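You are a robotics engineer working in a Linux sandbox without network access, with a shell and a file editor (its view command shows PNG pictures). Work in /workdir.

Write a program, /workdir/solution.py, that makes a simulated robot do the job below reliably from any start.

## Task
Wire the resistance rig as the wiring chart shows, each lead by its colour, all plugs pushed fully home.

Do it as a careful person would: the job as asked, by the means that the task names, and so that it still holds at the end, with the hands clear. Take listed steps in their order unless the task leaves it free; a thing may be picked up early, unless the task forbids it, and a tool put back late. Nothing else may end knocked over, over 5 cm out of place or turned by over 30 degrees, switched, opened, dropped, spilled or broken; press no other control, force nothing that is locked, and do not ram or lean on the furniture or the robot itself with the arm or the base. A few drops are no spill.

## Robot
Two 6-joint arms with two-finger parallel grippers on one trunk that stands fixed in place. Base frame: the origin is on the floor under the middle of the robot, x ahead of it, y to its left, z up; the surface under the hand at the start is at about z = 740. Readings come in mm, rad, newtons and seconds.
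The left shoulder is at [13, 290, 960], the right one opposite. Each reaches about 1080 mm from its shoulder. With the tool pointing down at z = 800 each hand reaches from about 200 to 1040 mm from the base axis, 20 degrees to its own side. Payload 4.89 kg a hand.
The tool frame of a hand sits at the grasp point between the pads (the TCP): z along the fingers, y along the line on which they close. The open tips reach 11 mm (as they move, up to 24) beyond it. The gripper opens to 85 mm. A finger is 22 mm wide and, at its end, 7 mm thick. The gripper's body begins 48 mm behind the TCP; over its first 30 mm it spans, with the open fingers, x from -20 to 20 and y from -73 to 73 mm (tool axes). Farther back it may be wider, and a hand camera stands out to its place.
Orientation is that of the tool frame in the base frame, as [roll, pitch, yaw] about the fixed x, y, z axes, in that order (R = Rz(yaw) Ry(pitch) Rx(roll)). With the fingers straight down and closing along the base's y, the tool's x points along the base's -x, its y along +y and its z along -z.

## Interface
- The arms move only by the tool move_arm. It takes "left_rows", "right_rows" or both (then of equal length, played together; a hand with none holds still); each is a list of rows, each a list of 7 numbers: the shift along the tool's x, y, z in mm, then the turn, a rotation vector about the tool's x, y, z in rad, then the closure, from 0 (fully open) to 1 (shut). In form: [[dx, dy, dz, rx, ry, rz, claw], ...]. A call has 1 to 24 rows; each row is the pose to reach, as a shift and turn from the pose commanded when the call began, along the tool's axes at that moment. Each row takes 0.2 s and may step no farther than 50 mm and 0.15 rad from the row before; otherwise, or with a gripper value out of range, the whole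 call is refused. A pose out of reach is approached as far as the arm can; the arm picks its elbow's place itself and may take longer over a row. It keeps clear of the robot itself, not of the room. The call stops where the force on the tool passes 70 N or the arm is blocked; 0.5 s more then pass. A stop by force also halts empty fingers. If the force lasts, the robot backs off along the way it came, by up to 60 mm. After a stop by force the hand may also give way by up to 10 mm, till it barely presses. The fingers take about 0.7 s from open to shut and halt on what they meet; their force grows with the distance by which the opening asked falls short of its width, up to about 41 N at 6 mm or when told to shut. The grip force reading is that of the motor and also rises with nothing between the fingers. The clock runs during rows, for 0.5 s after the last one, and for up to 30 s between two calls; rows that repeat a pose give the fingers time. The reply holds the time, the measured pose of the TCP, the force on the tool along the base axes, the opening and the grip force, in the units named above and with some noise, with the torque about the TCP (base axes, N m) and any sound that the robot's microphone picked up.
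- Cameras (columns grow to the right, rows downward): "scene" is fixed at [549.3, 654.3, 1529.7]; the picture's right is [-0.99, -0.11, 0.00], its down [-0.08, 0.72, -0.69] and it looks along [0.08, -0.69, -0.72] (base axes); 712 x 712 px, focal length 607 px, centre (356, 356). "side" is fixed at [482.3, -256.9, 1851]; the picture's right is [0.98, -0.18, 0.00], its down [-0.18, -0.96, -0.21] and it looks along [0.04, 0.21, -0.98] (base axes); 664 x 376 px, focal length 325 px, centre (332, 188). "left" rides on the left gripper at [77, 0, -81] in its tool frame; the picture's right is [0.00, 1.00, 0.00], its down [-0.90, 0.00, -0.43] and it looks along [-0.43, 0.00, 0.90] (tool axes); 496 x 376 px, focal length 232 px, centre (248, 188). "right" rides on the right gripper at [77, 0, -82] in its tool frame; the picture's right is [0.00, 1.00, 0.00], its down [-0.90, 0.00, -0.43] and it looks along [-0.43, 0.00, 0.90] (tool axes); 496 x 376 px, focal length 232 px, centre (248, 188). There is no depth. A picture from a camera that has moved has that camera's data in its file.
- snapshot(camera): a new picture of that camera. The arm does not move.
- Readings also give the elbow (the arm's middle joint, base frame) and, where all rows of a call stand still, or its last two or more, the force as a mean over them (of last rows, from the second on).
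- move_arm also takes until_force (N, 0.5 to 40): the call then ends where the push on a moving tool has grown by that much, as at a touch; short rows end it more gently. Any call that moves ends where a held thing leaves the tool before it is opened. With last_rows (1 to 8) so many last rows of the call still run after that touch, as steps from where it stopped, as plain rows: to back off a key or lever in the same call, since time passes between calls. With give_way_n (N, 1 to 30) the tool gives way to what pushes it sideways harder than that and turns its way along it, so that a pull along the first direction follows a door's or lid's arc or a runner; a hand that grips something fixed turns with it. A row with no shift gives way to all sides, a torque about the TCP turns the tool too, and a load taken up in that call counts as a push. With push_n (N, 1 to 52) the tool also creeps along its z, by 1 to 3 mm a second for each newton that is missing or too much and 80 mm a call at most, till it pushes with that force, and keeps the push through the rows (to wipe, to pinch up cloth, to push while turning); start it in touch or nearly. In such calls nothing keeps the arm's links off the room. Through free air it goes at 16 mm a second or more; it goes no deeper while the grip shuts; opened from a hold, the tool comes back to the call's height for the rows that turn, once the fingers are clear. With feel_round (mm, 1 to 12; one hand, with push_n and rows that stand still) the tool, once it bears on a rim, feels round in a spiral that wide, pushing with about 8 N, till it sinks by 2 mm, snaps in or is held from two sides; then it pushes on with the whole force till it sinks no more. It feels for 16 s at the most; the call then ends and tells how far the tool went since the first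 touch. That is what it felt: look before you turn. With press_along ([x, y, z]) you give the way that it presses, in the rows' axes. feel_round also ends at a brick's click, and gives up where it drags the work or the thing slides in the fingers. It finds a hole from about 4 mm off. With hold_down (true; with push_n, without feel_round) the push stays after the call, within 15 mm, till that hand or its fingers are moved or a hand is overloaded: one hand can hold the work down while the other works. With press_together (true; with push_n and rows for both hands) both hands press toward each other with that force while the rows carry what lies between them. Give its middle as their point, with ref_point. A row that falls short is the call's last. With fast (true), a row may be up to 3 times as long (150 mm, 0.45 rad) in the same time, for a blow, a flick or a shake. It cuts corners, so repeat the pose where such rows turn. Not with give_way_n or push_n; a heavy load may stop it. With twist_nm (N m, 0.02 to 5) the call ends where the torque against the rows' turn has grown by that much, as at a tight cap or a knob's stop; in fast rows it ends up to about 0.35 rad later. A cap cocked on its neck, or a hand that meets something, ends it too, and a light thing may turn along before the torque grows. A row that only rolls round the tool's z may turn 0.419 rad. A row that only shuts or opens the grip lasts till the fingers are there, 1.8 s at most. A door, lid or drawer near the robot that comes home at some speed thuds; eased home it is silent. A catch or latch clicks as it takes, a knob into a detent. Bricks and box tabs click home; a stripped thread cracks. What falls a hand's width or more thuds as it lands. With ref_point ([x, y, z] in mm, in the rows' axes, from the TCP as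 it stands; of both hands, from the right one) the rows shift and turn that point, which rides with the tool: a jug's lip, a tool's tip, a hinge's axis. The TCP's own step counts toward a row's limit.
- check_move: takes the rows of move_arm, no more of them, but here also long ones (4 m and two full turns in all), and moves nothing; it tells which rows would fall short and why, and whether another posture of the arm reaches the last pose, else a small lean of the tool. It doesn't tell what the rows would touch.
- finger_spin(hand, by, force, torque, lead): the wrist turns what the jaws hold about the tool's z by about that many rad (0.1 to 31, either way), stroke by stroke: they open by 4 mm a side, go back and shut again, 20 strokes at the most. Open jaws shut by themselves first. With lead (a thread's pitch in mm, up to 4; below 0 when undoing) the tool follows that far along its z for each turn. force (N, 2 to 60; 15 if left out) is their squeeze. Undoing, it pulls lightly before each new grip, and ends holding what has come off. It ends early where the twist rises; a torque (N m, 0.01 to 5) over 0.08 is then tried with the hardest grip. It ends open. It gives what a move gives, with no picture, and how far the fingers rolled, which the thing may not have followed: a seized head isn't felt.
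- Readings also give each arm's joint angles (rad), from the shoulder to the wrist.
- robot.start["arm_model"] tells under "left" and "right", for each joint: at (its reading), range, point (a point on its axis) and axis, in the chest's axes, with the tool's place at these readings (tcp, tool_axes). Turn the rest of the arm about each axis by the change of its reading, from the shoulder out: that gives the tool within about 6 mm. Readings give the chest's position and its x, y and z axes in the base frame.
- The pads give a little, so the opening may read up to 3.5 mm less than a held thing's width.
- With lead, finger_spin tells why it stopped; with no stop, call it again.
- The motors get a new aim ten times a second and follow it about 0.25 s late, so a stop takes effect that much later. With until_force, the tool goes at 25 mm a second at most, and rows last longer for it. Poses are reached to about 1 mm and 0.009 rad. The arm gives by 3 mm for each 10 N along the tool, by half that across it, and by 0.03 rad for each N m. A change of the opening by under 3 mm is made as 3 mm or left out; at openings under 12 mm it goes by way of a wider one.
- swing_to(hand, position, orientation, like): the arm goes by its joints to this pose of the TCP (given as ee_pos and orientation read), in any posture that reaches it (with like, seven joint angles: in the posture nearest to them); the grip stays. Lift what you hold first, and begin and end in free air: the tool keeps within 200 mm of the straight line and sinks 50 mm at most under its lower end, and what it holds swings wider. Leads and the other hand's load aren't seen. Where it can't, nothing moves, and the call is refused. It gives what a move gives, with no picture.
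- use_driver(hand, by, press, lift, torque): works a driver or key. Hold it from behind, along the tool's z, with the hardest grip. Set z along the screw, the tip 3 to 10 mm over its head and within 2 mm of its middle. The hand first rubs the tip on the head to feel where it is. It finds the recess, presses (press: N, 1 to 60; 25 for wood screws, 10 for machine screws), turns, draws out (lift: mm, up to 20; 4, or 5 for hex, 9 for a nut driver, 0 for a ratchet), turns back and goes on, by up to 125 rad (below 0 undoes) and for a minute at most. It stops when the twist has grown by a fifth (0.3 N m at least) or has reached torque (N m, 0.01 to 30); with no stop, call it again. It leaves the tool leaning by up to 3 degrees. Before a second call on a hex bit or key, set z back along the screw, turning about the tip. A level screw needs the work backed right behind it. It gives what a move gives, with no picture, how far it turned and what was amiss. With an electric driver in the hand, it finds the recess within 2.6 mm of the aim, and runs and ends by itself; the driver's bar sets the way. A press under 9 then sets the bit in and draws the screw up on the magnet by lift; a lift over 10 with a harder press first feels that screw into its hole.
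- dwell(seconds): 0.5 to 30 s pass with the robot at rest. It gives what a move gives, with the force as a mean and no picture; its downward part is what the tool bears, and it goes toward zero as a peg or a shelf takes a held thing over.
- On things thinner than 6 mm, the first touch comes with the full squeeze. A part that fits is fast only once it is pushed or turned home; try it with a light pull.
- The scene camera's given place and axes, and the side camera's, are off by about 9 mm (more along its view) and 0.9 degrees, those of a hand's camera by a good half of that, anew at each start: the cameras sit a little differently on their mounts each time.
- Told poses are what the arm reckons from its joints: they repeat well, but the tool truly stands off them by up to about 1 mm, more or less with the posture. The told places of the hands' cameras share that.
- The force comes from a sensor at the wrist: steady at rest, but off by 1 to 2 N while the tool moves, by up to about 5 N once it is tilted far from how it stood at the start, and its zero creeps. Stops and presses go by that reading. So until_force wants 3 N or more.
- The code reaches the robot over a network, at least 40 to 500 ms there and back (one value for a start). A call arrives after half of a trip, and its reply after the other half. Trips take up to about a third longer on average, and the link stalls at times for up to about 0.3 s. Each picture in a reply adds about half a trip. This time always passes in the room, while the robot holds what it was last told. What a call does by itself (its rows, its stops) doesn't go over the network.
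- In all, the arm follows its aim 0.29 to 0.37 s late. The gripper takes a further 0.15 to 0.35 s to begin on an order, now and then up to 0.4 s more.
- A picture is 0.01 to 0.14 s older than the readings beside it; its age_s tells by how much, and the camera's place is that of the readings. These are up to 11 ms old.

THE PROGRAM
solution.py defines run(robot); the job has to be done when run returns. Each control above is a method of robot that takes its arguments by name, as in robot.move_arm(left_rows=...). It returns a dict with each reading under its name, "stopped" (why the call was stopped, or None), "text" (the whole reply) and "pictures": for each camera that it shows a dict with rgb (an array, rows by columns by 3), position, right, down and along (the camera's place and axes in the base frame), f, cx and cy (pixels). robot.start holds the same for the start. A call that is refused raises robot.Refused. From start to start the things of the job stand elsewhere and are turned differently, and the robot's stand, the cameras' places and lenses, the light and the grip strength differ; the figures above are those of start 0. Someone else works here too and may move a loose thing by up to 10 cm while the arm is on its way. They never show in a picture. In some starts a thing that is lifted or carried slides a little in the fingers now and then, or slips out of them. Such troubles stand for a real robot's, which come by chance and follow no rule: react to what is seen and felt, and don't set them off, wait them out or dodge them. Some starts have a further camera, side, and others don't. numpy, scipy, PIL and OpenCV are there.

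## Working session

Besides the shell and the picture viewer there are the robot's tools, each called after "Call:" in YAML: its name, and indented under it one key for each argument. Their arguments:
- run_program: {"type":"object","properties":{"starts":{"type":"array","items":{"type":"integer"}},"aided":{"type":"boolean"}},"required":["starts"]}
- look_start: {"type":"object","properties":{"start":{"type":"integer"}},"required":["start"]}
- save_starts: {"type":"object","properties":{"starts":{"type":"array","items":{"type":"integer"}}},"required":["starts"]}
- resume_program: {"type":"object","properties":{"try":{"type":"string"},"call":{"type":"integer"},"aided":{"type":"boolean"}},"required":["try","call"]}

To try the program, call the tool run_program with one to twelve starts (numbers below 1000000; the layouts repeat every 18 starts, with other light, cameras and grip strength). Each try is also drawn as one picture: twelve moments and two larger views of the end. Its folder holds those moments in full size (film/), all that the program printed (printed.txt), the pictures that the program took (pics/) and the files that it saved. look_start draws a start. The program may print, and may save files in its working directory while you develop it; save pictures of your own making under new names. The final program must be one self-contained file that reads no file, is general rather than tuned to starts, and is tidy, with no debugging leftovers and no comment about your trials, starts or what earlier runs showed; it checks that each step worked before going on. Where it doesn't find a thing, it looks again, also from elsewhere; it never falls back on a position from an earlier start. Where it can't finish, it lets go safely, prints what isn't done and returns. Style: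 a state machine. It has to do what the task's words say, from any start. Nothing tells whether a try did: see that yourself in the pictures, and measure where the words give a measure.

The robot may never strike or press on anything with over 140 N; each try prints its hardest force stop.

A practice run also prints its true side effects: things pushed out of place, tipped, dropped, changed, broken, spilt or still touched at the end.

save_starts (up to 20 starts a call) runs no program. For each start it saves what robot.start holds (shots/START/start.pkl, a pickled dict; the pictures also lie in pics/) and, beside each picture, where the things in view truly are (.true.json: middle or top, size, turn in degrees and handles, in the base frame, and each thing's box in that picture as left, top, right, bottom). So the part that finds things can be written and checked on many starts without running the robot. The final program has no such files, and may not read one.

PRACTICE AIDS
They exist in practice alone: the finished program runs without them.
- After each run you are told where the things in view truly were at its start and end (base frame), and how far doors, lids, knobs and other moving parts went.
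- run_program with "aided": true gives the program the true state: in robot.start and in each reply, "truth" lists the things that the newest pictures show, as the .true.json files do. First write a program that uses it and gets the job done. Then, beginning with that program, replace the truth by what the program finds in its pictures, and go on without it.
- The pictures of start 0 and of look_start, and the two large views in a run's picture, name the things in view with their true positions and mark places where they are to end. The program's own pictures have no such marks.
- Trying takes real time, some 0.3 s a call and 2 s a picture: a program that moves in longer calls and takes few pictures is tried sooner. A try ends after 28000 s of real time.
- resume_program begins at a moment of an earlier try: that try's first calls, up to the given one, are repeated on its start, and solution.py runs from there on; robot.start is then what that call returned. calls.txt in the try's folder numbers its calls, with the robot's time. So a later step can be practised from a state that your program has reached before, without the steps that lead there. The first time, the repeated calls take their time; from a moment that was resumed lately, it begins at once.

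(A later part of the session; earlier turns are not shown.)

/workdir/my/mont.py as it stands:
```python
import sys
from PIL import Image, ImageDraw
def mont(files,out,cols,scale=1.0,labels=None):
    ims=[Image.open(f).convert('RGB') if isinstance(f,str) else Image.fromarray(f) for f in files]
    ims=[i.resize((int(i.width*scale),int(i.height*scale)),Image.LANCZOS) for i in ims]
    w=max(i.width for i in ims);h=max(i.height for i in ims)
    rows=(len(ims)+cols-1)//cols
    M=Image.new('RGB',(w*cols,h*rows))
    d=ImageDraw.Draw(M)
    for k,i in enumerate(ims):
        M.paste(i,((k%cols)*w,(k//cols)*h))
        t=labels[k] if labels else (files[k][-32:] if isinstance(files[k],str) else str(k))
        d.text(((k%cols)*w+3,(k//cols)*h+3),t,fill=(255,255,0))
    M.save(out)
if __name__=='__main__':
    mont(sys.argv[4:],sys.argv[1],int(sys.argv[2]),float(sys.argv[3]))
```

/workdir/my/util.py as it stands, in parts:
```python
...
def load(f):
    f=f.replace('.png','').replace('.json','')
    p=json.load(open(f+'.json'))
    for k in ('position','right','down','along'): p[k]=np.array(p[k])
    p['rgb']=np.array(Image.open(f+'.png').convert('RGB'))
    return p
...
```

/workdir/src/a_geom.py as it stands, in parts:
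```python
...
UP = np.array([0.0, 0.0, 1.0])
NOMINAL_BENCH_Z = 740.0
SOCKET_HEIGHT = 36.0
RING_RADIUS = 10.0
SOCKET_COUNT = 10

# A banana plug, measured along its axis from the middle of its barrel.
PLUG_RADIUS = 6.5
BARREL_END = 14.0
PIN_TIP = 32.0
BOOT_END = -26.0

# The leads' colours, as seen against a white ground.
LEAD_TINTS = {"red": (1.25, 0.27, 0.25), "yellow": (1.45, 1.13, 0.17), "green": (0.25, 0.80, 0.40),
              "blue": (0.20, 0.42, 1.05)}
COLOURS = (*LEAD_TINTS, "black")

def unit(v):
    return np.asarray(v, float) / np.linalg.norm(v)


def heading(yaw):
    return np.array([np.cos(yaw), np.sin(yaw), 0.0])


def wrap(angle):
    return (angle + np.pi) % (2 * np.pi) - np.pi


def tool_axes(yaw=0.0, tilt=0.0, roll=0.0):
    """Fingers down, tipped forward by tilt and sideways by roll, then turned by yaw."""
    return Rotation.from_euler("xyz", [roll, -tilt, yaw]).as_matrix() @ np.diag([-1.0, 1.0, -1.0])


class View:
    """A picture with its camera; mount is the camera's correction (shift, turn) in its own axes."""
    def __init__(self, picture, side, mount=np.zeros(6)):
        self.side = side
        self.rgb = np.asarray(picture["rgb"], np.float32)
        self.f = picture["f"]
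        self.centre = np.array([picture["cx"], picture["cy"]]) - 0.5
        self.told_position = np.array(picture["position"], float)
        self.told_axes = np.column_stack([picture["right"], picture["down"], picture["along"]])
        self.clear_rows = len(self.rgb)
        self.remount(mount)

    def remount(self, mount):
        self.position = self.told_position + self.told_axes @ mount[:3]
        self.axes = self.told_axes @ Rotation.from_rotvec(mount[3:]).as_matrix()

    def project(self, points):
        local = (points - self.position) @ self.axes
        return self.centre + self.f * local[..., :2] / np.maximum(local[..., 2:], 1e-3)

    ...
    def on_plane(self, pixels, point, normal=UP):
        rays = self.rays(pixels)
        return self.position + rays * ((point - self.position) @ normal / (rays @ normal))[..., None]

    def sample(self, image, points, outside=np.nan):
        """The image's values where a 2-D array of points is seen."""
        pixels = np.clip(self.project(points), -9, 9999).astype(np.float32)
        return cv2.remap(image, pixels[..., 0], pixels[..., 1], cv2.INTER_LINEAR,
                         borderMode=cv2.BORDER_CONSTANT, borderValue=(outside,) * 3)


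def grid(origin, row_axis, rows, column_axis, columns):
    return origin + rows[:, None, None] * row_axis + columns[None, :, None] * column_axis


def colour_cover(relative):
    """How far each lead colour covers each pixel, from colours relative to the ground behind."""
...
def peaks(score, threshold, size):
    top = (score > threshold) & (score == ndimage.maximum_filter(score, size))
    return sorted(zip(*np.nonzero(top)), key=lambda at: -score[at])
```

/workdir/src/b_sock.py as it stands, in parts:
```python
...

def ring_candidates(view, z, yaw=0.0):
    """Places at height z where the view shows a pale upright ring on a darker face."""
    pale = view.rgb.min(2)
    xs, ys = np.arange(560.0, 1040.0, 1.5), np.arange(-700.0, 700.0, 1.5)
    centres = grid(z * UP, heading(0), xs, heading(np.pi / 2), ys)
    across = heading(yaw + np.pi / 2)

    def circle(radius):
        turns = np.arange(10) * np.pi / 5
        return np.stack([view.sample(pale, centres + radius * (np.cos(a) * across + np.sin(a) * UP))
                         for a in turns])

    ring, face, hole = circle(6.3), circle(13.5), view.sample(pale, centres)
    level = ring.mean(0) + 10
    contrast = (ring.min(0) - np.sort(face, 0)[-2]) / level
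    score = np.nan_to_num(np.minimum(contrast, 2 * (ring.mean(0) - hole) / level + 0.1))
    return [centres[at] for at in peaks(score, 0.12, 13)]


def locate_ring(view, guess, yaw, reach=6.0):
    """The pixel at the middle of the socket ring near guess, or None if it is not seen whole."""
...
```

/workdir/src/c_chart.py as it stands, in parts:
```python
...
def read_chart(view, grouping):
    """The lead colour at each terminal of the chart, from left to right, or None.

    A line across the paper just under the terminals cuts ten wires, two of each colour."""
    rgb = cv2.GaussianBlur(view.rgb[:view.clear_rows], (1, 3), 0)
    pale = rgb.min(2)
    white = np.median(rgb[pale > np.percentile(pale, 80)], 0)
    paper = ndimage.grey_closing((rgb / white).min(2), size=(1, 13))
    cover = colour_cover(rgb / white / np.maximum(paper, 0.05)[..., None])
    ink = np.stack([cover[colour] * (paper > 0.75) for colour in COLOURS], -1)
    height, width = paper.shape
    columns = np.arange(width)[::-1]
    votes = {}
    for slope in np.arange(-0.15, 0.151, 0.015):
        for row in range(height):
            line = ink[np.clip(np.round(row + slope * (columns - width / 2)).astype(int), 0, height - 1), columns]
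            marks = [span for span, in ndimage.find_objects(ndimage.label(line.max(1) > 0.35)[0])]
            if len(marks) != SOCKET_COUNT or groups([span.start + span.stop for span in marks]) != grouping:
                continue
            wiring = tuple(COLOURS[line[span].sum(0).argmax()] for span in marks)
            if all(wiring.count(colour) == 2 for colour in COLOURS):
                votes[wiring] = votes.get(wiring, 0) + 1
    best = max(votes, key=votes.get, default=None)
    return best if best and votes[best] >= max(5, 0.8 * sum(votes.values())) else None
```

View /workdir/my/a.png

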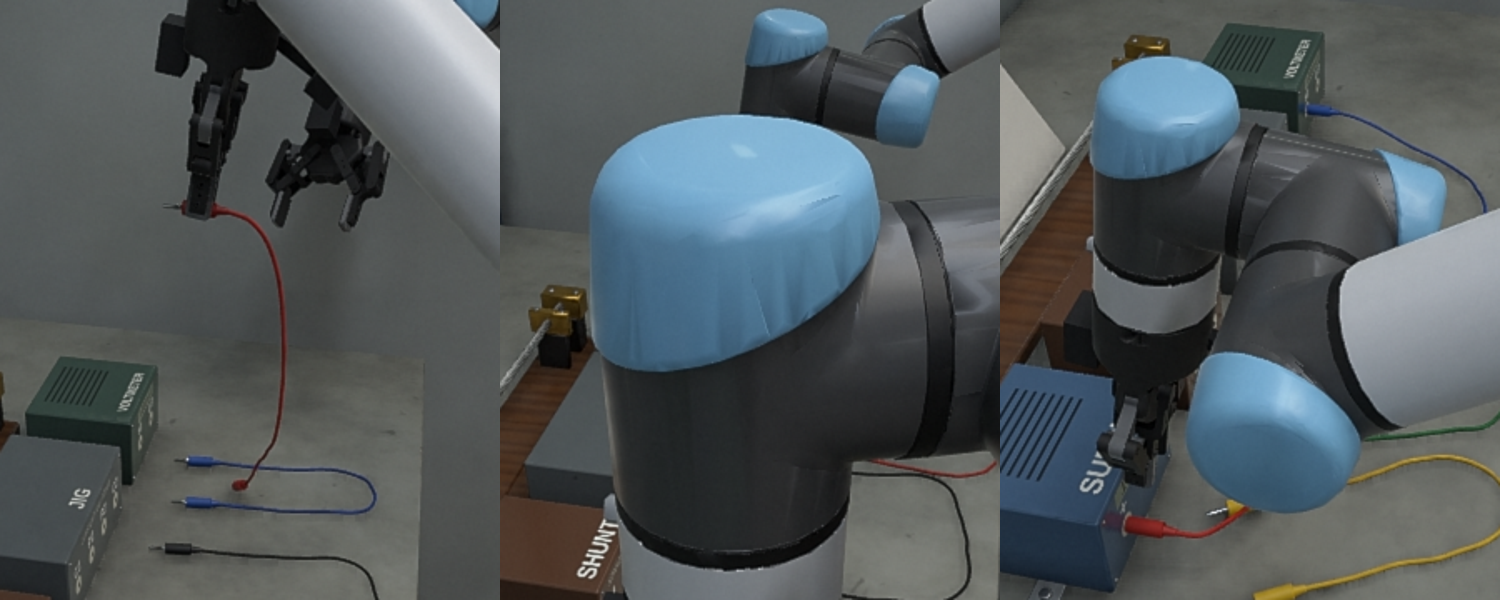

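```bash
cd /workdir; python3 - <<'E'
import re
a=open('src/a_geom.py').read()
a=a.replace('''        self.clear_rows = len(self.rgb)
''','')
a=a.replace('''SOCKET_COUNT = 10
''','''SOCKET_COUNT = 10
CLEAR_ROWS = 215  # the fingers show below this row of a hand's picture
''')
a=a.replace('''SOCKET_HEIGHT = 36.0''','''SOCKET_HEIGHT = 36.5''')
a=a.replace('''PLUG_RADIUS = 6.5''','''CABLE_RADIUS = 2.0
PLUG_RADIUS = 6.5''')
a=a.replace('''

def unit(v):''','''

class Trouble(Exception):
    """A step did not work."""


def unit(v):''')
open('src/a_geom.py','w').write(a)
c=open('src/c_chart.py').read().replace('view.clear_rows','CLEAR_ROWS')
open('src/c_chart.py','w').write(c)
b=open('src/b_sock.py').read()
b=b[:b.index('def ring_candidates')]+'''class Rig:
    """The row of sockets from left to right, and the bench in front of it."""

    def __init__(self, sockets):
        self.sockets = np.array(sockets)
        left = self.sockets[0] - self.sockets[-1]
        self.yaw = np.arctan2(-left[0], left[1])
        self.origin = (self.sockets[0] + self.sockets[-1]) / 2 - SOCKET_HEIGHT * UP
        self.axes = np.column_stack([heading(self.yaw), heading(self.yaw + np.pi / 2), UP])
        self.inward = self.axes[:, 0]

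    def place(self, ahead, left, up):
        """A point given from the foot of the panels' middle."""
        return self.origin + self.axes @ [ahead, left, up]

    def local(self, points):
        return (points - self.origin) @ self.axes


'''+b[b.index('def ring_candidates'):]
b=b.replace('def ring_candidates(view, z, yaw=0.0):','def ring_candidates(view, z):').replace('across = heading(yaw + np.pi / 2)\n\n    def circle','across = heading(np.pi / 2)\n\n    def circle')
b+='''

def socket_row(views, z, least_views):
    """Places in one row, from left to right, where enough views show a ring."""
    rings = np.array([ring for view in views for ring in ring_candidates(view, z)]).reshape(-1, 3)
    if len(rings) < 6:
        raise Trouble("no row of sockets is seen")
    slants = np.arange(-0.2, 0.21, 0.02)[:, None]
    depths = rings[:, 0] - slants * rings[:, 1]
    misses = np.abs(depths - np.median(depths, 1, keepdims=True))
    rings = rings[misses[np.minimum(misses, 25).sum(1).argmin()] < 30]
    rings = rings[np.argsort(-rings[:, 1])]
    clusters = np.split(rings, np.nonzero(np.diff(rings[:, 1]) < -25)[0] + 1)
    row = [np.median(cluster, 0) for cluster in clusters if len(cluster) >= least_views]
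    if len(row) < 6:
        raise Trouble("too few sockets are seen")
    return np.array(row)


def adjust(views, sockets, mounts, reach):
    """Fit a straight level row of sockets, and both cameras' mounts, to the rings in the views."""
    yaw = Rig(sockets).yaw
    sightings = [(view, index, locate_ring(view, socket, yaw, reach))
                 for view in views for index, socket in enumerate(sockets)]
    sightings = [sighting for sighting in sightings if sighting[2] is not None]
    if len(sightings) < 2.5 * len(sockets):
        raise Trouble("the sockets are not seen clearly")

    def unpack(values):
        x, slant, z, ys = *values[12:15], values[15:]
        return (np.column_stack([x + slant * ys, ys, np.full(len(ys), z)]),
                {"left": values[:6], "right": values[6:12]})

    def misfit(values):
        row, trial = unpack(values)
        for view in views:
            view.remount(trial[view.side])
        return np.concatenate([view.project(row[index]) - pixel for view, index, pixel in sightings]
                              + [0.3 * mount / np.repeat([4.0, 0.008], 3) for mount in trial.values()]
                              + [0.001 * (row[:, 1] - sockets[:, 1])])

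    start = np.r_[mounts["left"], mounts["right"], sockets[:, 0].mean(), 0.0, sockets[0, 2], sockets[:, 1]]
    values = least_squares(misfit, least_squares(misfit, start, x_scale="jac").x,
                           loss="soft_l1", f_scale=0.3, x_scale="jac").x
    error = np.median(np.abs(misfit(values)[:2 * len(sightings)]))
    say("adjust", len(sightings), np.bincount([s[1] for s in sightings]), round(error, 3), np.round(values[12:15], 4))  # DEBUG
    if error > 0.5:
        raise Trouble("the views of the sockets disagree")
    return unpack(values)
'''
open('src/b_sock.py','w').write(b)
E
cat > src/d_plug.py <<'E'


# ---------------------------------------------------------------- leads and plugs

class Piece:
    """A plug, or a bit of cable: its colour, its middle and the way to its pin."""

    def __init__(self, colour, middle, yaw, radius=PLUG_RADIUS, score=0.0):
        self.colour, self.middle, self.yaw = colour, np.array(middle, float), wrap(yaw)
        self.radius, self.score = radius, score
        self.is_plug = radius == PLUG_RADIUS

    def distance(self, point):
        return np.linalg.norm((self.middle - point)[:2])


class Patch:
    """Views resampled on a level plane, and how far each lead colour covers each of its cells."""

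    def __init__(self, views, origin, yaw, along, across, step, usable):
        self.origin, self.yaw, self.step = origin, yaw, step
        self.along, self.across = np.arange(*along, step), np.arange(*across, step)  # DEBUG
        self.points = grid(origin, heading(yaw), np.arange(*along, step),
                           heading(yaw + np.pi / 2), np.arange(*across, step))
        nearest = np.full(self.points.shape[:2], np.inf)
        relative = np.ones(self.points.shape, np.float32)
        for view in views:
            rgb = view.sample(view.rgb, self.points)
            seen = np.isfinite(rgb).all(2) & usable(view, self.points)
            if seen.sum() < 100:
                continue
            distance = np.where(seen, np.linalg.norm(self.points - view.position, axis=2), np.inf)
            relative[distance < nearest] = self.relative_to_ground(rgb, seen)[distance < nearest]
            nearest = np.minimum(nearest, distance)
        self.seen = np.isfinite(nearest)
        self.cover = colour_cover(relative)
        self.relative = relative  # DEBUG

    def relative_to_ground(self, rgb, seen):
        """Colours divided by that of the bench around, which takes out colour cast and shade."""
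        pale = rgb[seen].min(1)
        balanced = np.nan_to_num(rgb / np.median(rgb[seen][pale >= np.median(pale)], 0)).astype(np.float32)
        size = int(31 / self.step) | 1
        ground = cv2.medianBlur(np.where(seen, balanced.min(2), np.float32(0.8)), 5)
        ground = cv2.morphologyEx(ground, cv2.MORPH_CLOSE, np.ones((size, size), np.uint8))
        return balanced / np.maximum(ground, 0.05)[..., None]

    def mask(self, colour):
        return self.cover[colour] > (0.5 if colour == "black" else 0.33)

    def others(self, colour):
        """Cells covered by the other leads, without the dark fringe along this one."""
        tinted = np.any([self.mask(other) for other in LEAD_TINTS if other != colour], 0)
        if colour == "black":
            return tinted
        fringe = ndimage.binary_dilation(self.mask(colour), iterations=int(round(3 / self.step)))
        return tinted | self.mask("black") & ~fringe

    def stretches(self, colour):
        """Into how many stretches other leads, lying on top of it, cut this one."""
        labels, _ = ndimage.label(self.mask(colour), np.ones((3, 3)))
        return int((np.bincount(labels.ravel())[1:] * self.step ** 2 > 80).sum())

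    def crowding(self, piece):
        """The area of lead that lies over a piece or where the fingers come down beside it."""
        found = 0
        for cells, free in ((self.others(piece.colour), 0), (self.mask(piece.colour), piece.radius + 4)):
            offset = self.points[cells] - piece.middle
            along, across = np.abs(offset @ heading(piece.yaw)), np.abs(offset @ heading(piece.yaw + np.pi / 2))
            found += ((along < 14) & (across >= free) & (across < piece.radius + 13)).sum()
        return found * self.step ** 2

    def find_plugs(self, colour):
        """Plugs of this colour that lie on the plane, the clearest first."""
        own = self.cover[colour].astype(np.float32)
        hidden = np.max([self.cover[other] for other in COLOURS if other != colour], 0).astype(np.float32)
        thick = cv2.GaussianBlur(own, (0, 0), 4 / self.step)
        half, slack = int(46 / self.step), int(12 / self.step)
        padded = [np.pad(layer, half + slack) for layer in (own, hidden)]
        turns = np.arange(48) * np.pi / 24
        templates = [plug_template(turn, half, self.step) for turn in turns]
        found = []
        for i, j in peaks(thick, 0.5, int(15 / self.step))[:12]:
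            window, cut = (layer[i:i + 2 * (half + slack) + 1, j:j + 2 * (half + slack) + 1] for layer in padded)
            scores = np.array([cv2.matchTemplate(window, inside - outside, cv2.TM_CCORR)
                               + 0.5 * cv2.matchTemplate(cut, inside, cv2.TM_CCORR) for inside, outside in templates])
            k, di, dj = np.unravel_index(scores.argmax(), scores.shape)
            at = np.clip([i + di - slack, j + dj - slack], 0, np.array(own.shape) - 1)
            found.append(Piece(colour, self.points[tuple(at)], self.yaw + turns[k], score=scores.max()))
        plugs = []
        for plug in sorted(found, key=lambda plug: -plug.score):
            if plug.score > 0.55 and all(plug.distance(other.middle) > 12 for other in plugs):
                plugs.append(plug)
        return plugs

    def cable_at(self, colour, point):
        """The plain, single cable of this colour that passes near the point, or None."""
        cells = self.points[self.mask(colour)]
        for _ in range(2):
            near = cells[np.linalg.norm((cells - point)[:, :2], axis=1) < 14]
            if len(near) * self.step ** 2 < 40:
                return None
            point = near.mean(0)
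        spread, directions = np.linalg.eigh(np.cov(near[:, :2].T))
        if spread[0] > 2.2 ** 2 or spread[1] < 6.5 ** 2:
            return None
        return Piece(colour, point, np.arctan2(directions[1, 1], directions[0, 1]), CABLE_RADIUS)

    def find_cables(self, colour):
        """Bits of this colour's cable, about one for each centimetre."""
        cells = self.points[self.mask(colour)]
        _, firsts = np.unique(np.round(cells / 10), axis=0, return_index=True)
        return [bit for bit in (self.cable_at(colour, cells[first]) for first in firsts) if bit]


@lru_cache(maxsize=None)
def plug_template(turn, half, step):
    """Weights for where a plug seen from above shows its colour, and where it does not."""
    cells = np.arange(-half, half + 1) * step
    along = cells[:, None] * np.cos(turn) + cells[None, :] * np.sin(turn)
    across = np.abs(cells[None, :] * np.cos(turn) - cells[:, None] * np.sin(turn))
    barrel = (np.abs(along) < BARREL_END) & (across < PLUG_RADIUS - 0.5)
    tail = (along < -BARREL_END) & (along > BOOT_END - 12) & (across < np.where(along > BOOT_END, 3.5, 1.8))
    flanks = (np.abs(along) < BARREL_END) & (across > PLUG_RADIUS + 1.5) & (across < PLUG_RADIUS + 5)
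    shoulders = (along < -BARREL_END - 3) & (along > BOOT_END) & (across > 5.5) & (across < 9)
    ahead = (along > BARREL_END + 2) & (along < PIN_TIP + 10) & (across < 7) & ((across > 2.5) | (along > PIN_TIP + 2))
    inside = 0.8 * barrel / barrel.sum() + 0.2 * tail / tail.sum()
    outside = 0.3 * flanks / flanks.sum() + 0.15 * shoulders / shoulders.sum() + 0.4 * ahead / ahead.sum()
    return inside.astype(np.float32), outside.astype(np.float32)


def outline_distance(view, points, middle, direction):
    """How far points on a level plane lie outside the outline of a plug, as the view shows it there."""
    side = unit(np.cross(UP, direction))
    turns = np.arange(20)[:, None] * np.pi / 10
    circle = np.cos(turns) * side + np.sin(turns) * np.cross(direction, side)
    distance = np.inf
    for ends in (((BARREL_END, PLUG_RADIUS), (-BARREL_END, PLUG_RADIUS)), ((-BARREL_END, 4.4), (BOOT_END, 2.9)),
                 ((BOOT_END, CABLE_RADIUS), (BOOT_END - 10, CABLE_RADIUS))):
        rims = np.vstack([middle + at * direction + radius * circle for at, radius in ends])
        edges = ConvexHull(view.on_plane(view.project(rims), points[0])[:, :2]).equations
        distance = np.minimum(distance, (points[:, :2] @ edges[:, :2].T + edges[:, 2]).max(1))
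    return distance


def fit_outline(view, patch, colour, placed, spread, starts=None):
    """Fit the parameters of placed(parameters) -> (middle, direction) to a plug's outline in the patch.

    spread is how far each is expected from zero. Returns them, and the share of the outline that misfits."""
    cells = patch.seen & ~patch.others(colour)
    points, shown = patch.points[cells], np.clip((patch.cover[colour][cells] - 0.25) / 0.55, 0, 1)
    if len(points) < 100:
        return np.zeros(len(spread)), 1.0

    def misfit(values, chosen):
        model = expit(-outline_distance(view, points[chosen], *placed(values)) / 0.4)
        return np.r_[model - shown[chosen], values / spread]

    values = min(starts or [np.zeros(len(spread))], key=lambda start: np.sum(misfit(start, slice(None, None, 3)) ** 2))
    for _ in range(2):
        middle, direction = placed(values)
        near = (np.abs(outline_distance(view, points, middle, direction)) < 3.5)
        near &= (points - middle) @ direction > BOOT_END - 4
        if near.sum() < 100:
            return values, 1.0
        fit = least_squares(misfit, values, x_scale=spread, max_nfev=15, args=(near,))
        values = fit.x
    return values, float(np.mean(np.abs(fit.fun) > 0.5))


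def refine_plug(view, patch, plug):
    """The pose of a lying plug from a close view, and the misfit."""
    def placed(values):
        return plug.middle + [values[0], values[1], 0], heading(plug.yaw + values[2])

    values, misfit = fit_outline(view, patch, plug.colour, placed, np.array([5, 5, 0.2]))
    return Piece(plug.colour, placed(values)[0], plug.yaw + values[2], score=plug.score), misfit
E
cat > src/h_hand.py <<'E'


# ---------------------------------------------------------------- moving

def pose(point, yaw=0.0, tilt=0.0, roll=0.0):
    return np.array([*point, yaw, tilt, roll], float)


def shifted(start, shift):
    return start + np.r_[shift, 0, 0, 0]


class Hand:
    """One arm: its commanded pose, its latest readings and its camera. Poses are as pose() makes them."""

    def __init__(self, robot, side):
        self.robot, self.side = robot, side
        self.sign = 1.0 if side == "left" else -1.0
        self.shoulder = np.add(robot.start["chest position"], robot.start["arm_model"][side]["point"][0])
        self.mount = np.zeros(6)
        self.opening = FULL_OPENING
        self.read(robot.start)
        self.aim = self.pose

    def read(self, reply):
        axes = Rotation.from_euler("xyz", reply[self.side + "_orientation"]).as_matrix()
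        roll, pitch, yaw = Rotation.from_matrix(axes @ tool_axes()).as_euler("xyz")
        self.pose = self.unwound(pose(reply[self.side + "_ee_pos"], yaw, -pitch, roll), np.pi)
        self.force = np.array(reply[self.side + "_contact_force"], float)
        self.width = reply[self.side + "_grip_width"]
        self.text = reply["text"]

    def arm_plane(self, goal):
        """The bearing of the arm's upright plane, and how far out and up the wrist lies in it."""
        wrist = goal[:3] - WRIST_TO_TCP * tool_axes(*goal[3:])[:, 2] - self.shoulder
        out = np.sqrt(max(wrist[0] ** 2 + wrist[1] ** 2 - WRIST_SIDE_STEP ** 2, 1.0))
        return np.arctan2(wrist[1], wrist[0]) + self.sign * np.arctan2(WRIST_SIDE_STEP, out), out, wrist[2]

    def unwound(self, goal, limit=WRIST_ROLL_LIMIT):
        """The pose with its yaw in the range through which the wrist can roll."""
        bearing = self.arm_plane(goal)[0]
        return pose(goal[:3], bearing + np.clip(wrap(goal[3] - bearing), -limit, limit), *goal[4:])

    def slack(self, goal):
        """How much farther the arm could stretch at this pose."""
        bearing, out, up = self.arm_plane(goal)
        link = unit(np.cross(tool_axes(*goal[3:])[:, 2], heading(bearing + np.pi / 2)))
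        return ARM_LENGTH - np.linalg.norm(out * heading(bearing) + up * UP - WRIST_LINK * link)

    def reaches(self, goal):
        return self.slack(goal) > 6

    def within_reach(self, goal):
        """The pose, drawn back toward the shoulder as far as needed."""
        while self.slack(goal) < 15:
            goal = shifted(goal, 5 * unit(self.shoulder - goal[:3]) * [1, 1, 0.3])
        return goal

    def leaning(self, point, yaw):
        """A pose at this point with the fingers tipped forward as little as the arm's reach allows."""
        poses = [pose(point, yaw, tilt) for tilt in np.arange(GRASP_TILT, 1.25, 0.05)]
        return next((goal for goal in poses if self.slack(goal) > 25), max(poses, key=self.slack))

    def steps(self, waypoints, step):
        """Poses along straight lines through the waypoints, one for each row."""
        poses = [self.aim]
        for goal in map(self.unwound, waypoints):
            change = goal - poses[-1]
            count = int(np.ceil(max(np.linalg.norm(change[:3]) / step, np.abs(change[3:]).sum() / 0.14, 1)))
            poses += [goal - change * k / count for k in range(count - 1, -1, -1)]
        return poses[1:]

    def rows(self, poses):
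        back = tool_axes(*self.aim[3:]).T
        return [[*map(float, back @ (goal - self.aim)[:3]),
                 *map(float, Rotation.from_matrix(back @ tool_axes(*goal[3:])).as_rotvec()),
                 1 - self.opening / FULL_OPENING] for goal in poses]

    def arrive(self, goal):
        """Take the goal as the commanded pose if the tool is there; returns by how much it is not."""
        miss = np.linalg.norm((self.pose - goal)[:3])
        there = miss < 1.0 and np.abs(self.pose - goal)[3:].max() < 0.008
        self.aim = goal if there else self.pose
        return miss

    def go(self, *waypoints, **options):
        return move({self: waypoints}, **options)

    def grip(self, opening):
        self.opening = opening
        self.go(self.aim, hold=2)

    def look(self):
        return View(self.robot.snapshot(camera=self.side)["pictures"][self.side], self.side, self.mount)


def move(paths, step=45.0, hold=0, **options):
    """Move hands through their waypoints together; returns why they stopped early, or None."""
    poses = {hand: hand.steps(waypoints, step) for hand, waypoints in paths.items()}
    count = max(map(len, poses.values())) + hold
    for first in range(0, count, 24):
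        parts = {hand: [steps[min(row, len(steps) - 1)] for row in range(first, min(first + 24, count))]
                 for hand, steps in poses.items()}
        robot = next(iter(paths)).robot
        reply = robot.move_arm(**{hand.side + "_rows": hand.rows(part) for hand, part in parts.items()}, **options)
        for hand in paths:
            hand.read(reply)
        misses = [hand.arrive(part[-1]) for hand, part in parts.items()]
        log_move(reply, parts, options)  # DEBUG
        if reply["stopped"] or max(misses) > 12:
            return reply["stopped"] or "the arm fell short"
    return None
E
cat > src/z_debug.py <<'E'


def say(*words):  # DEBUG
    with open("log.txt", "a") as file:  # DEBUG
        print(*words, file=file)  # DEBUG
def log_move(reply, parts, options):  # DEBUG
    heard = [l for l in reply["text"].split("\n") if "heard" in l]  # DEBUG
    for h, part in parts.items():  # DEBUG
        e = h.pose - part[-1]  # DEBUG
        say("   .", reply["clock"], h.side[0], "to %.0f %.0f %.0f|%.2f %.2f" % tuple(part[-1][:5]), "err %.1f %.1f %.1f|%.3f %.3f" % tuple(e[:5]), "F %.0f %.0f %.0f" % tuple(h.force), "w", h.width, options or "", (reply["stopped"] or "")[:90], *heard)  # DEBUG
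def keep(name, **things):  # DEBUG
    import pickle  # DEBUG
    pickle.dump(things, open(name + ".pkl", "wb"))  # DEBUG
E
cat > my/build.py <<'E'
import glob,sys,re
s=''.join(open(f).read() for f in sorted(glob.glob('/workdir/src/*.py')))
if len(sys.argv)>1:
    s=''.join(l for l in s.splitlines(True) if not l.rstrip().endswith('# DEBUG')).rstrip()+'\n'
open('/workdir/solution.py','w').write(s)
compile(s,'solution.py','exec');print(len(s.splitlines()),'lines')
E
python3 - <<'E'
a=open('/workdir/src/a_geom.py').read()
a=a.replace('''# The leads' colours''','''# The arms and their grippers.
ARM_LENGTH = 817.0
WRIST_SIDE_STEP = 134.0
WRIST_LINK = 100.0
WRIST_TO_TCP = 242.0
WRIST_ROLL_LIMIT = 2.98
FULL_OPENING = 85.0
GRASP_TILT = 0.15
GRASP_HEIGHT = 26.0  # of the TCP over the bench, with the fingertips just clear of it
GRASP_SETBACK = 4.5  # of the TCP behind the middle of what is grasped

# The leads' colours''')
open('/workdir/src/a_geom.py','w').write(a)
E
cat > my/t.py <<'E'
from util import *
import pickle,time
exec(''.join(open(f'src/{n}.py').read() for n in ('a_geom','b_sock','c_chart','d_plug')))
say=print
for s in (8,3,4,5):
  V=[]
  for side in ('left','right'):
    fs=sorted(f for f in glob.glob(f'runs/004_start{s}/pics/*{side}.png') if '000_' not in f)
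    V+=[View(load(fs[k]),side) for k in (0,1,2,4,5)]
  t=time.time()
  row=socket_row([V[0],V[5]],776,1);m=dict(left=np.zeros(6),right=np.zeros(6));print(s,len(row))
  for reach in (14,6): row,m=adjust(V,row,m,reach)
  row=socket_row(V,row[0,2],2);print(len(row))
  row,m=adjust(V,row,m,6);print(np.round(Rig(row).local(row)[:,1],1),time.time()-t)
  pickle.dump((m,row),open(f'my/cal{s}.pkl','wb'))
E
python3 my/t.py
```

```text
8 10
adjust 38 [1 1 4 6 4 5 5 5 4 3] 0.1 [ 8.958682e+02 -7.000000e-04  7.769016e+02]
adjust 52 [2 3 6 7 6 7 7 6 4 4] 0.101 [ 8.958895e+02 -5.000000e-04  7.769848e+02]
10
adjust 52 [2 3 6 7 6 7 7 6 4 4] 0.105 [ 8.958820e+02 -5.000000e-04  7.769697e+02]
[ 342.3  282.4  163.4  111.5    0.8  -51.1 -103.3 -155.4 -282.3 -342.3] 7.170910358428955
3 11
adjust 38 [2 3 5 6 3 4 5 5 3 2] 0.071 [ 6.947639e+02 -2.400000e-03  7.769073e+02]
adjust 48 [2 3 7 7 6 6 6 5 3 3] 0.071 [ 6.948106e+02 -1.700000e-03  7.768700e+02]
10
adjust 48 [2 3 7 7 6 6 6 5 3 3] 0.071 [ 6.948073e+02 -1.700000e-03  7.768630e+02]
[ 3.426e+02  2.824e+02  1.635e+02  1.115e+02  3.000e-01 -5.170e+01
 -1.037e+02 -1.557e+02 -2.826e+02 -3.426e+02] 7.007213354110718
4 10
adjust 40 [2 3 5 4 7 6 5 3 3 2] 0.091 [6.949922e+02 3.300000e-03 7.762586e+02]
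adjust 46 [2 3 6 6 7 7 6 4 3 2] 0.107 [6.949531e+02 2.600000e-03 7.763191e+02]
10
adjust 48 [3 3 6 6 7 7 6 4 3 3] 0.096 [6.949519e+02 2.700000e-03 7.763210e+02]
[ 342.5  282.6  163.8  111.7    0.7  -51.4 -103.4 -155.6 -282.5 -342.5] 6.8214287757873535
5 10
adjust 46 [2 3 6 7 6 7 6 4 3 2] 0.047 [ 7.940660e+02 -8.000000e-04  7.765639e+02]
adjust 49 [2 3 6 7 6 7 7 6 3 2] 0.047 [ 7.941015e+02 -1.000000e-03  7.765316e+02]
10
adjust 49 [2 3 6 7 6 7 7 6 3 2] 0.048 [ 7.940977e+02 -9.000000e-04  7.765231e+02]
[ 343.2  283.1  163.8  111.7    0.6  -51.5 -103.6 -155.8 -282.9 -343.2] 7.036377668380737
```

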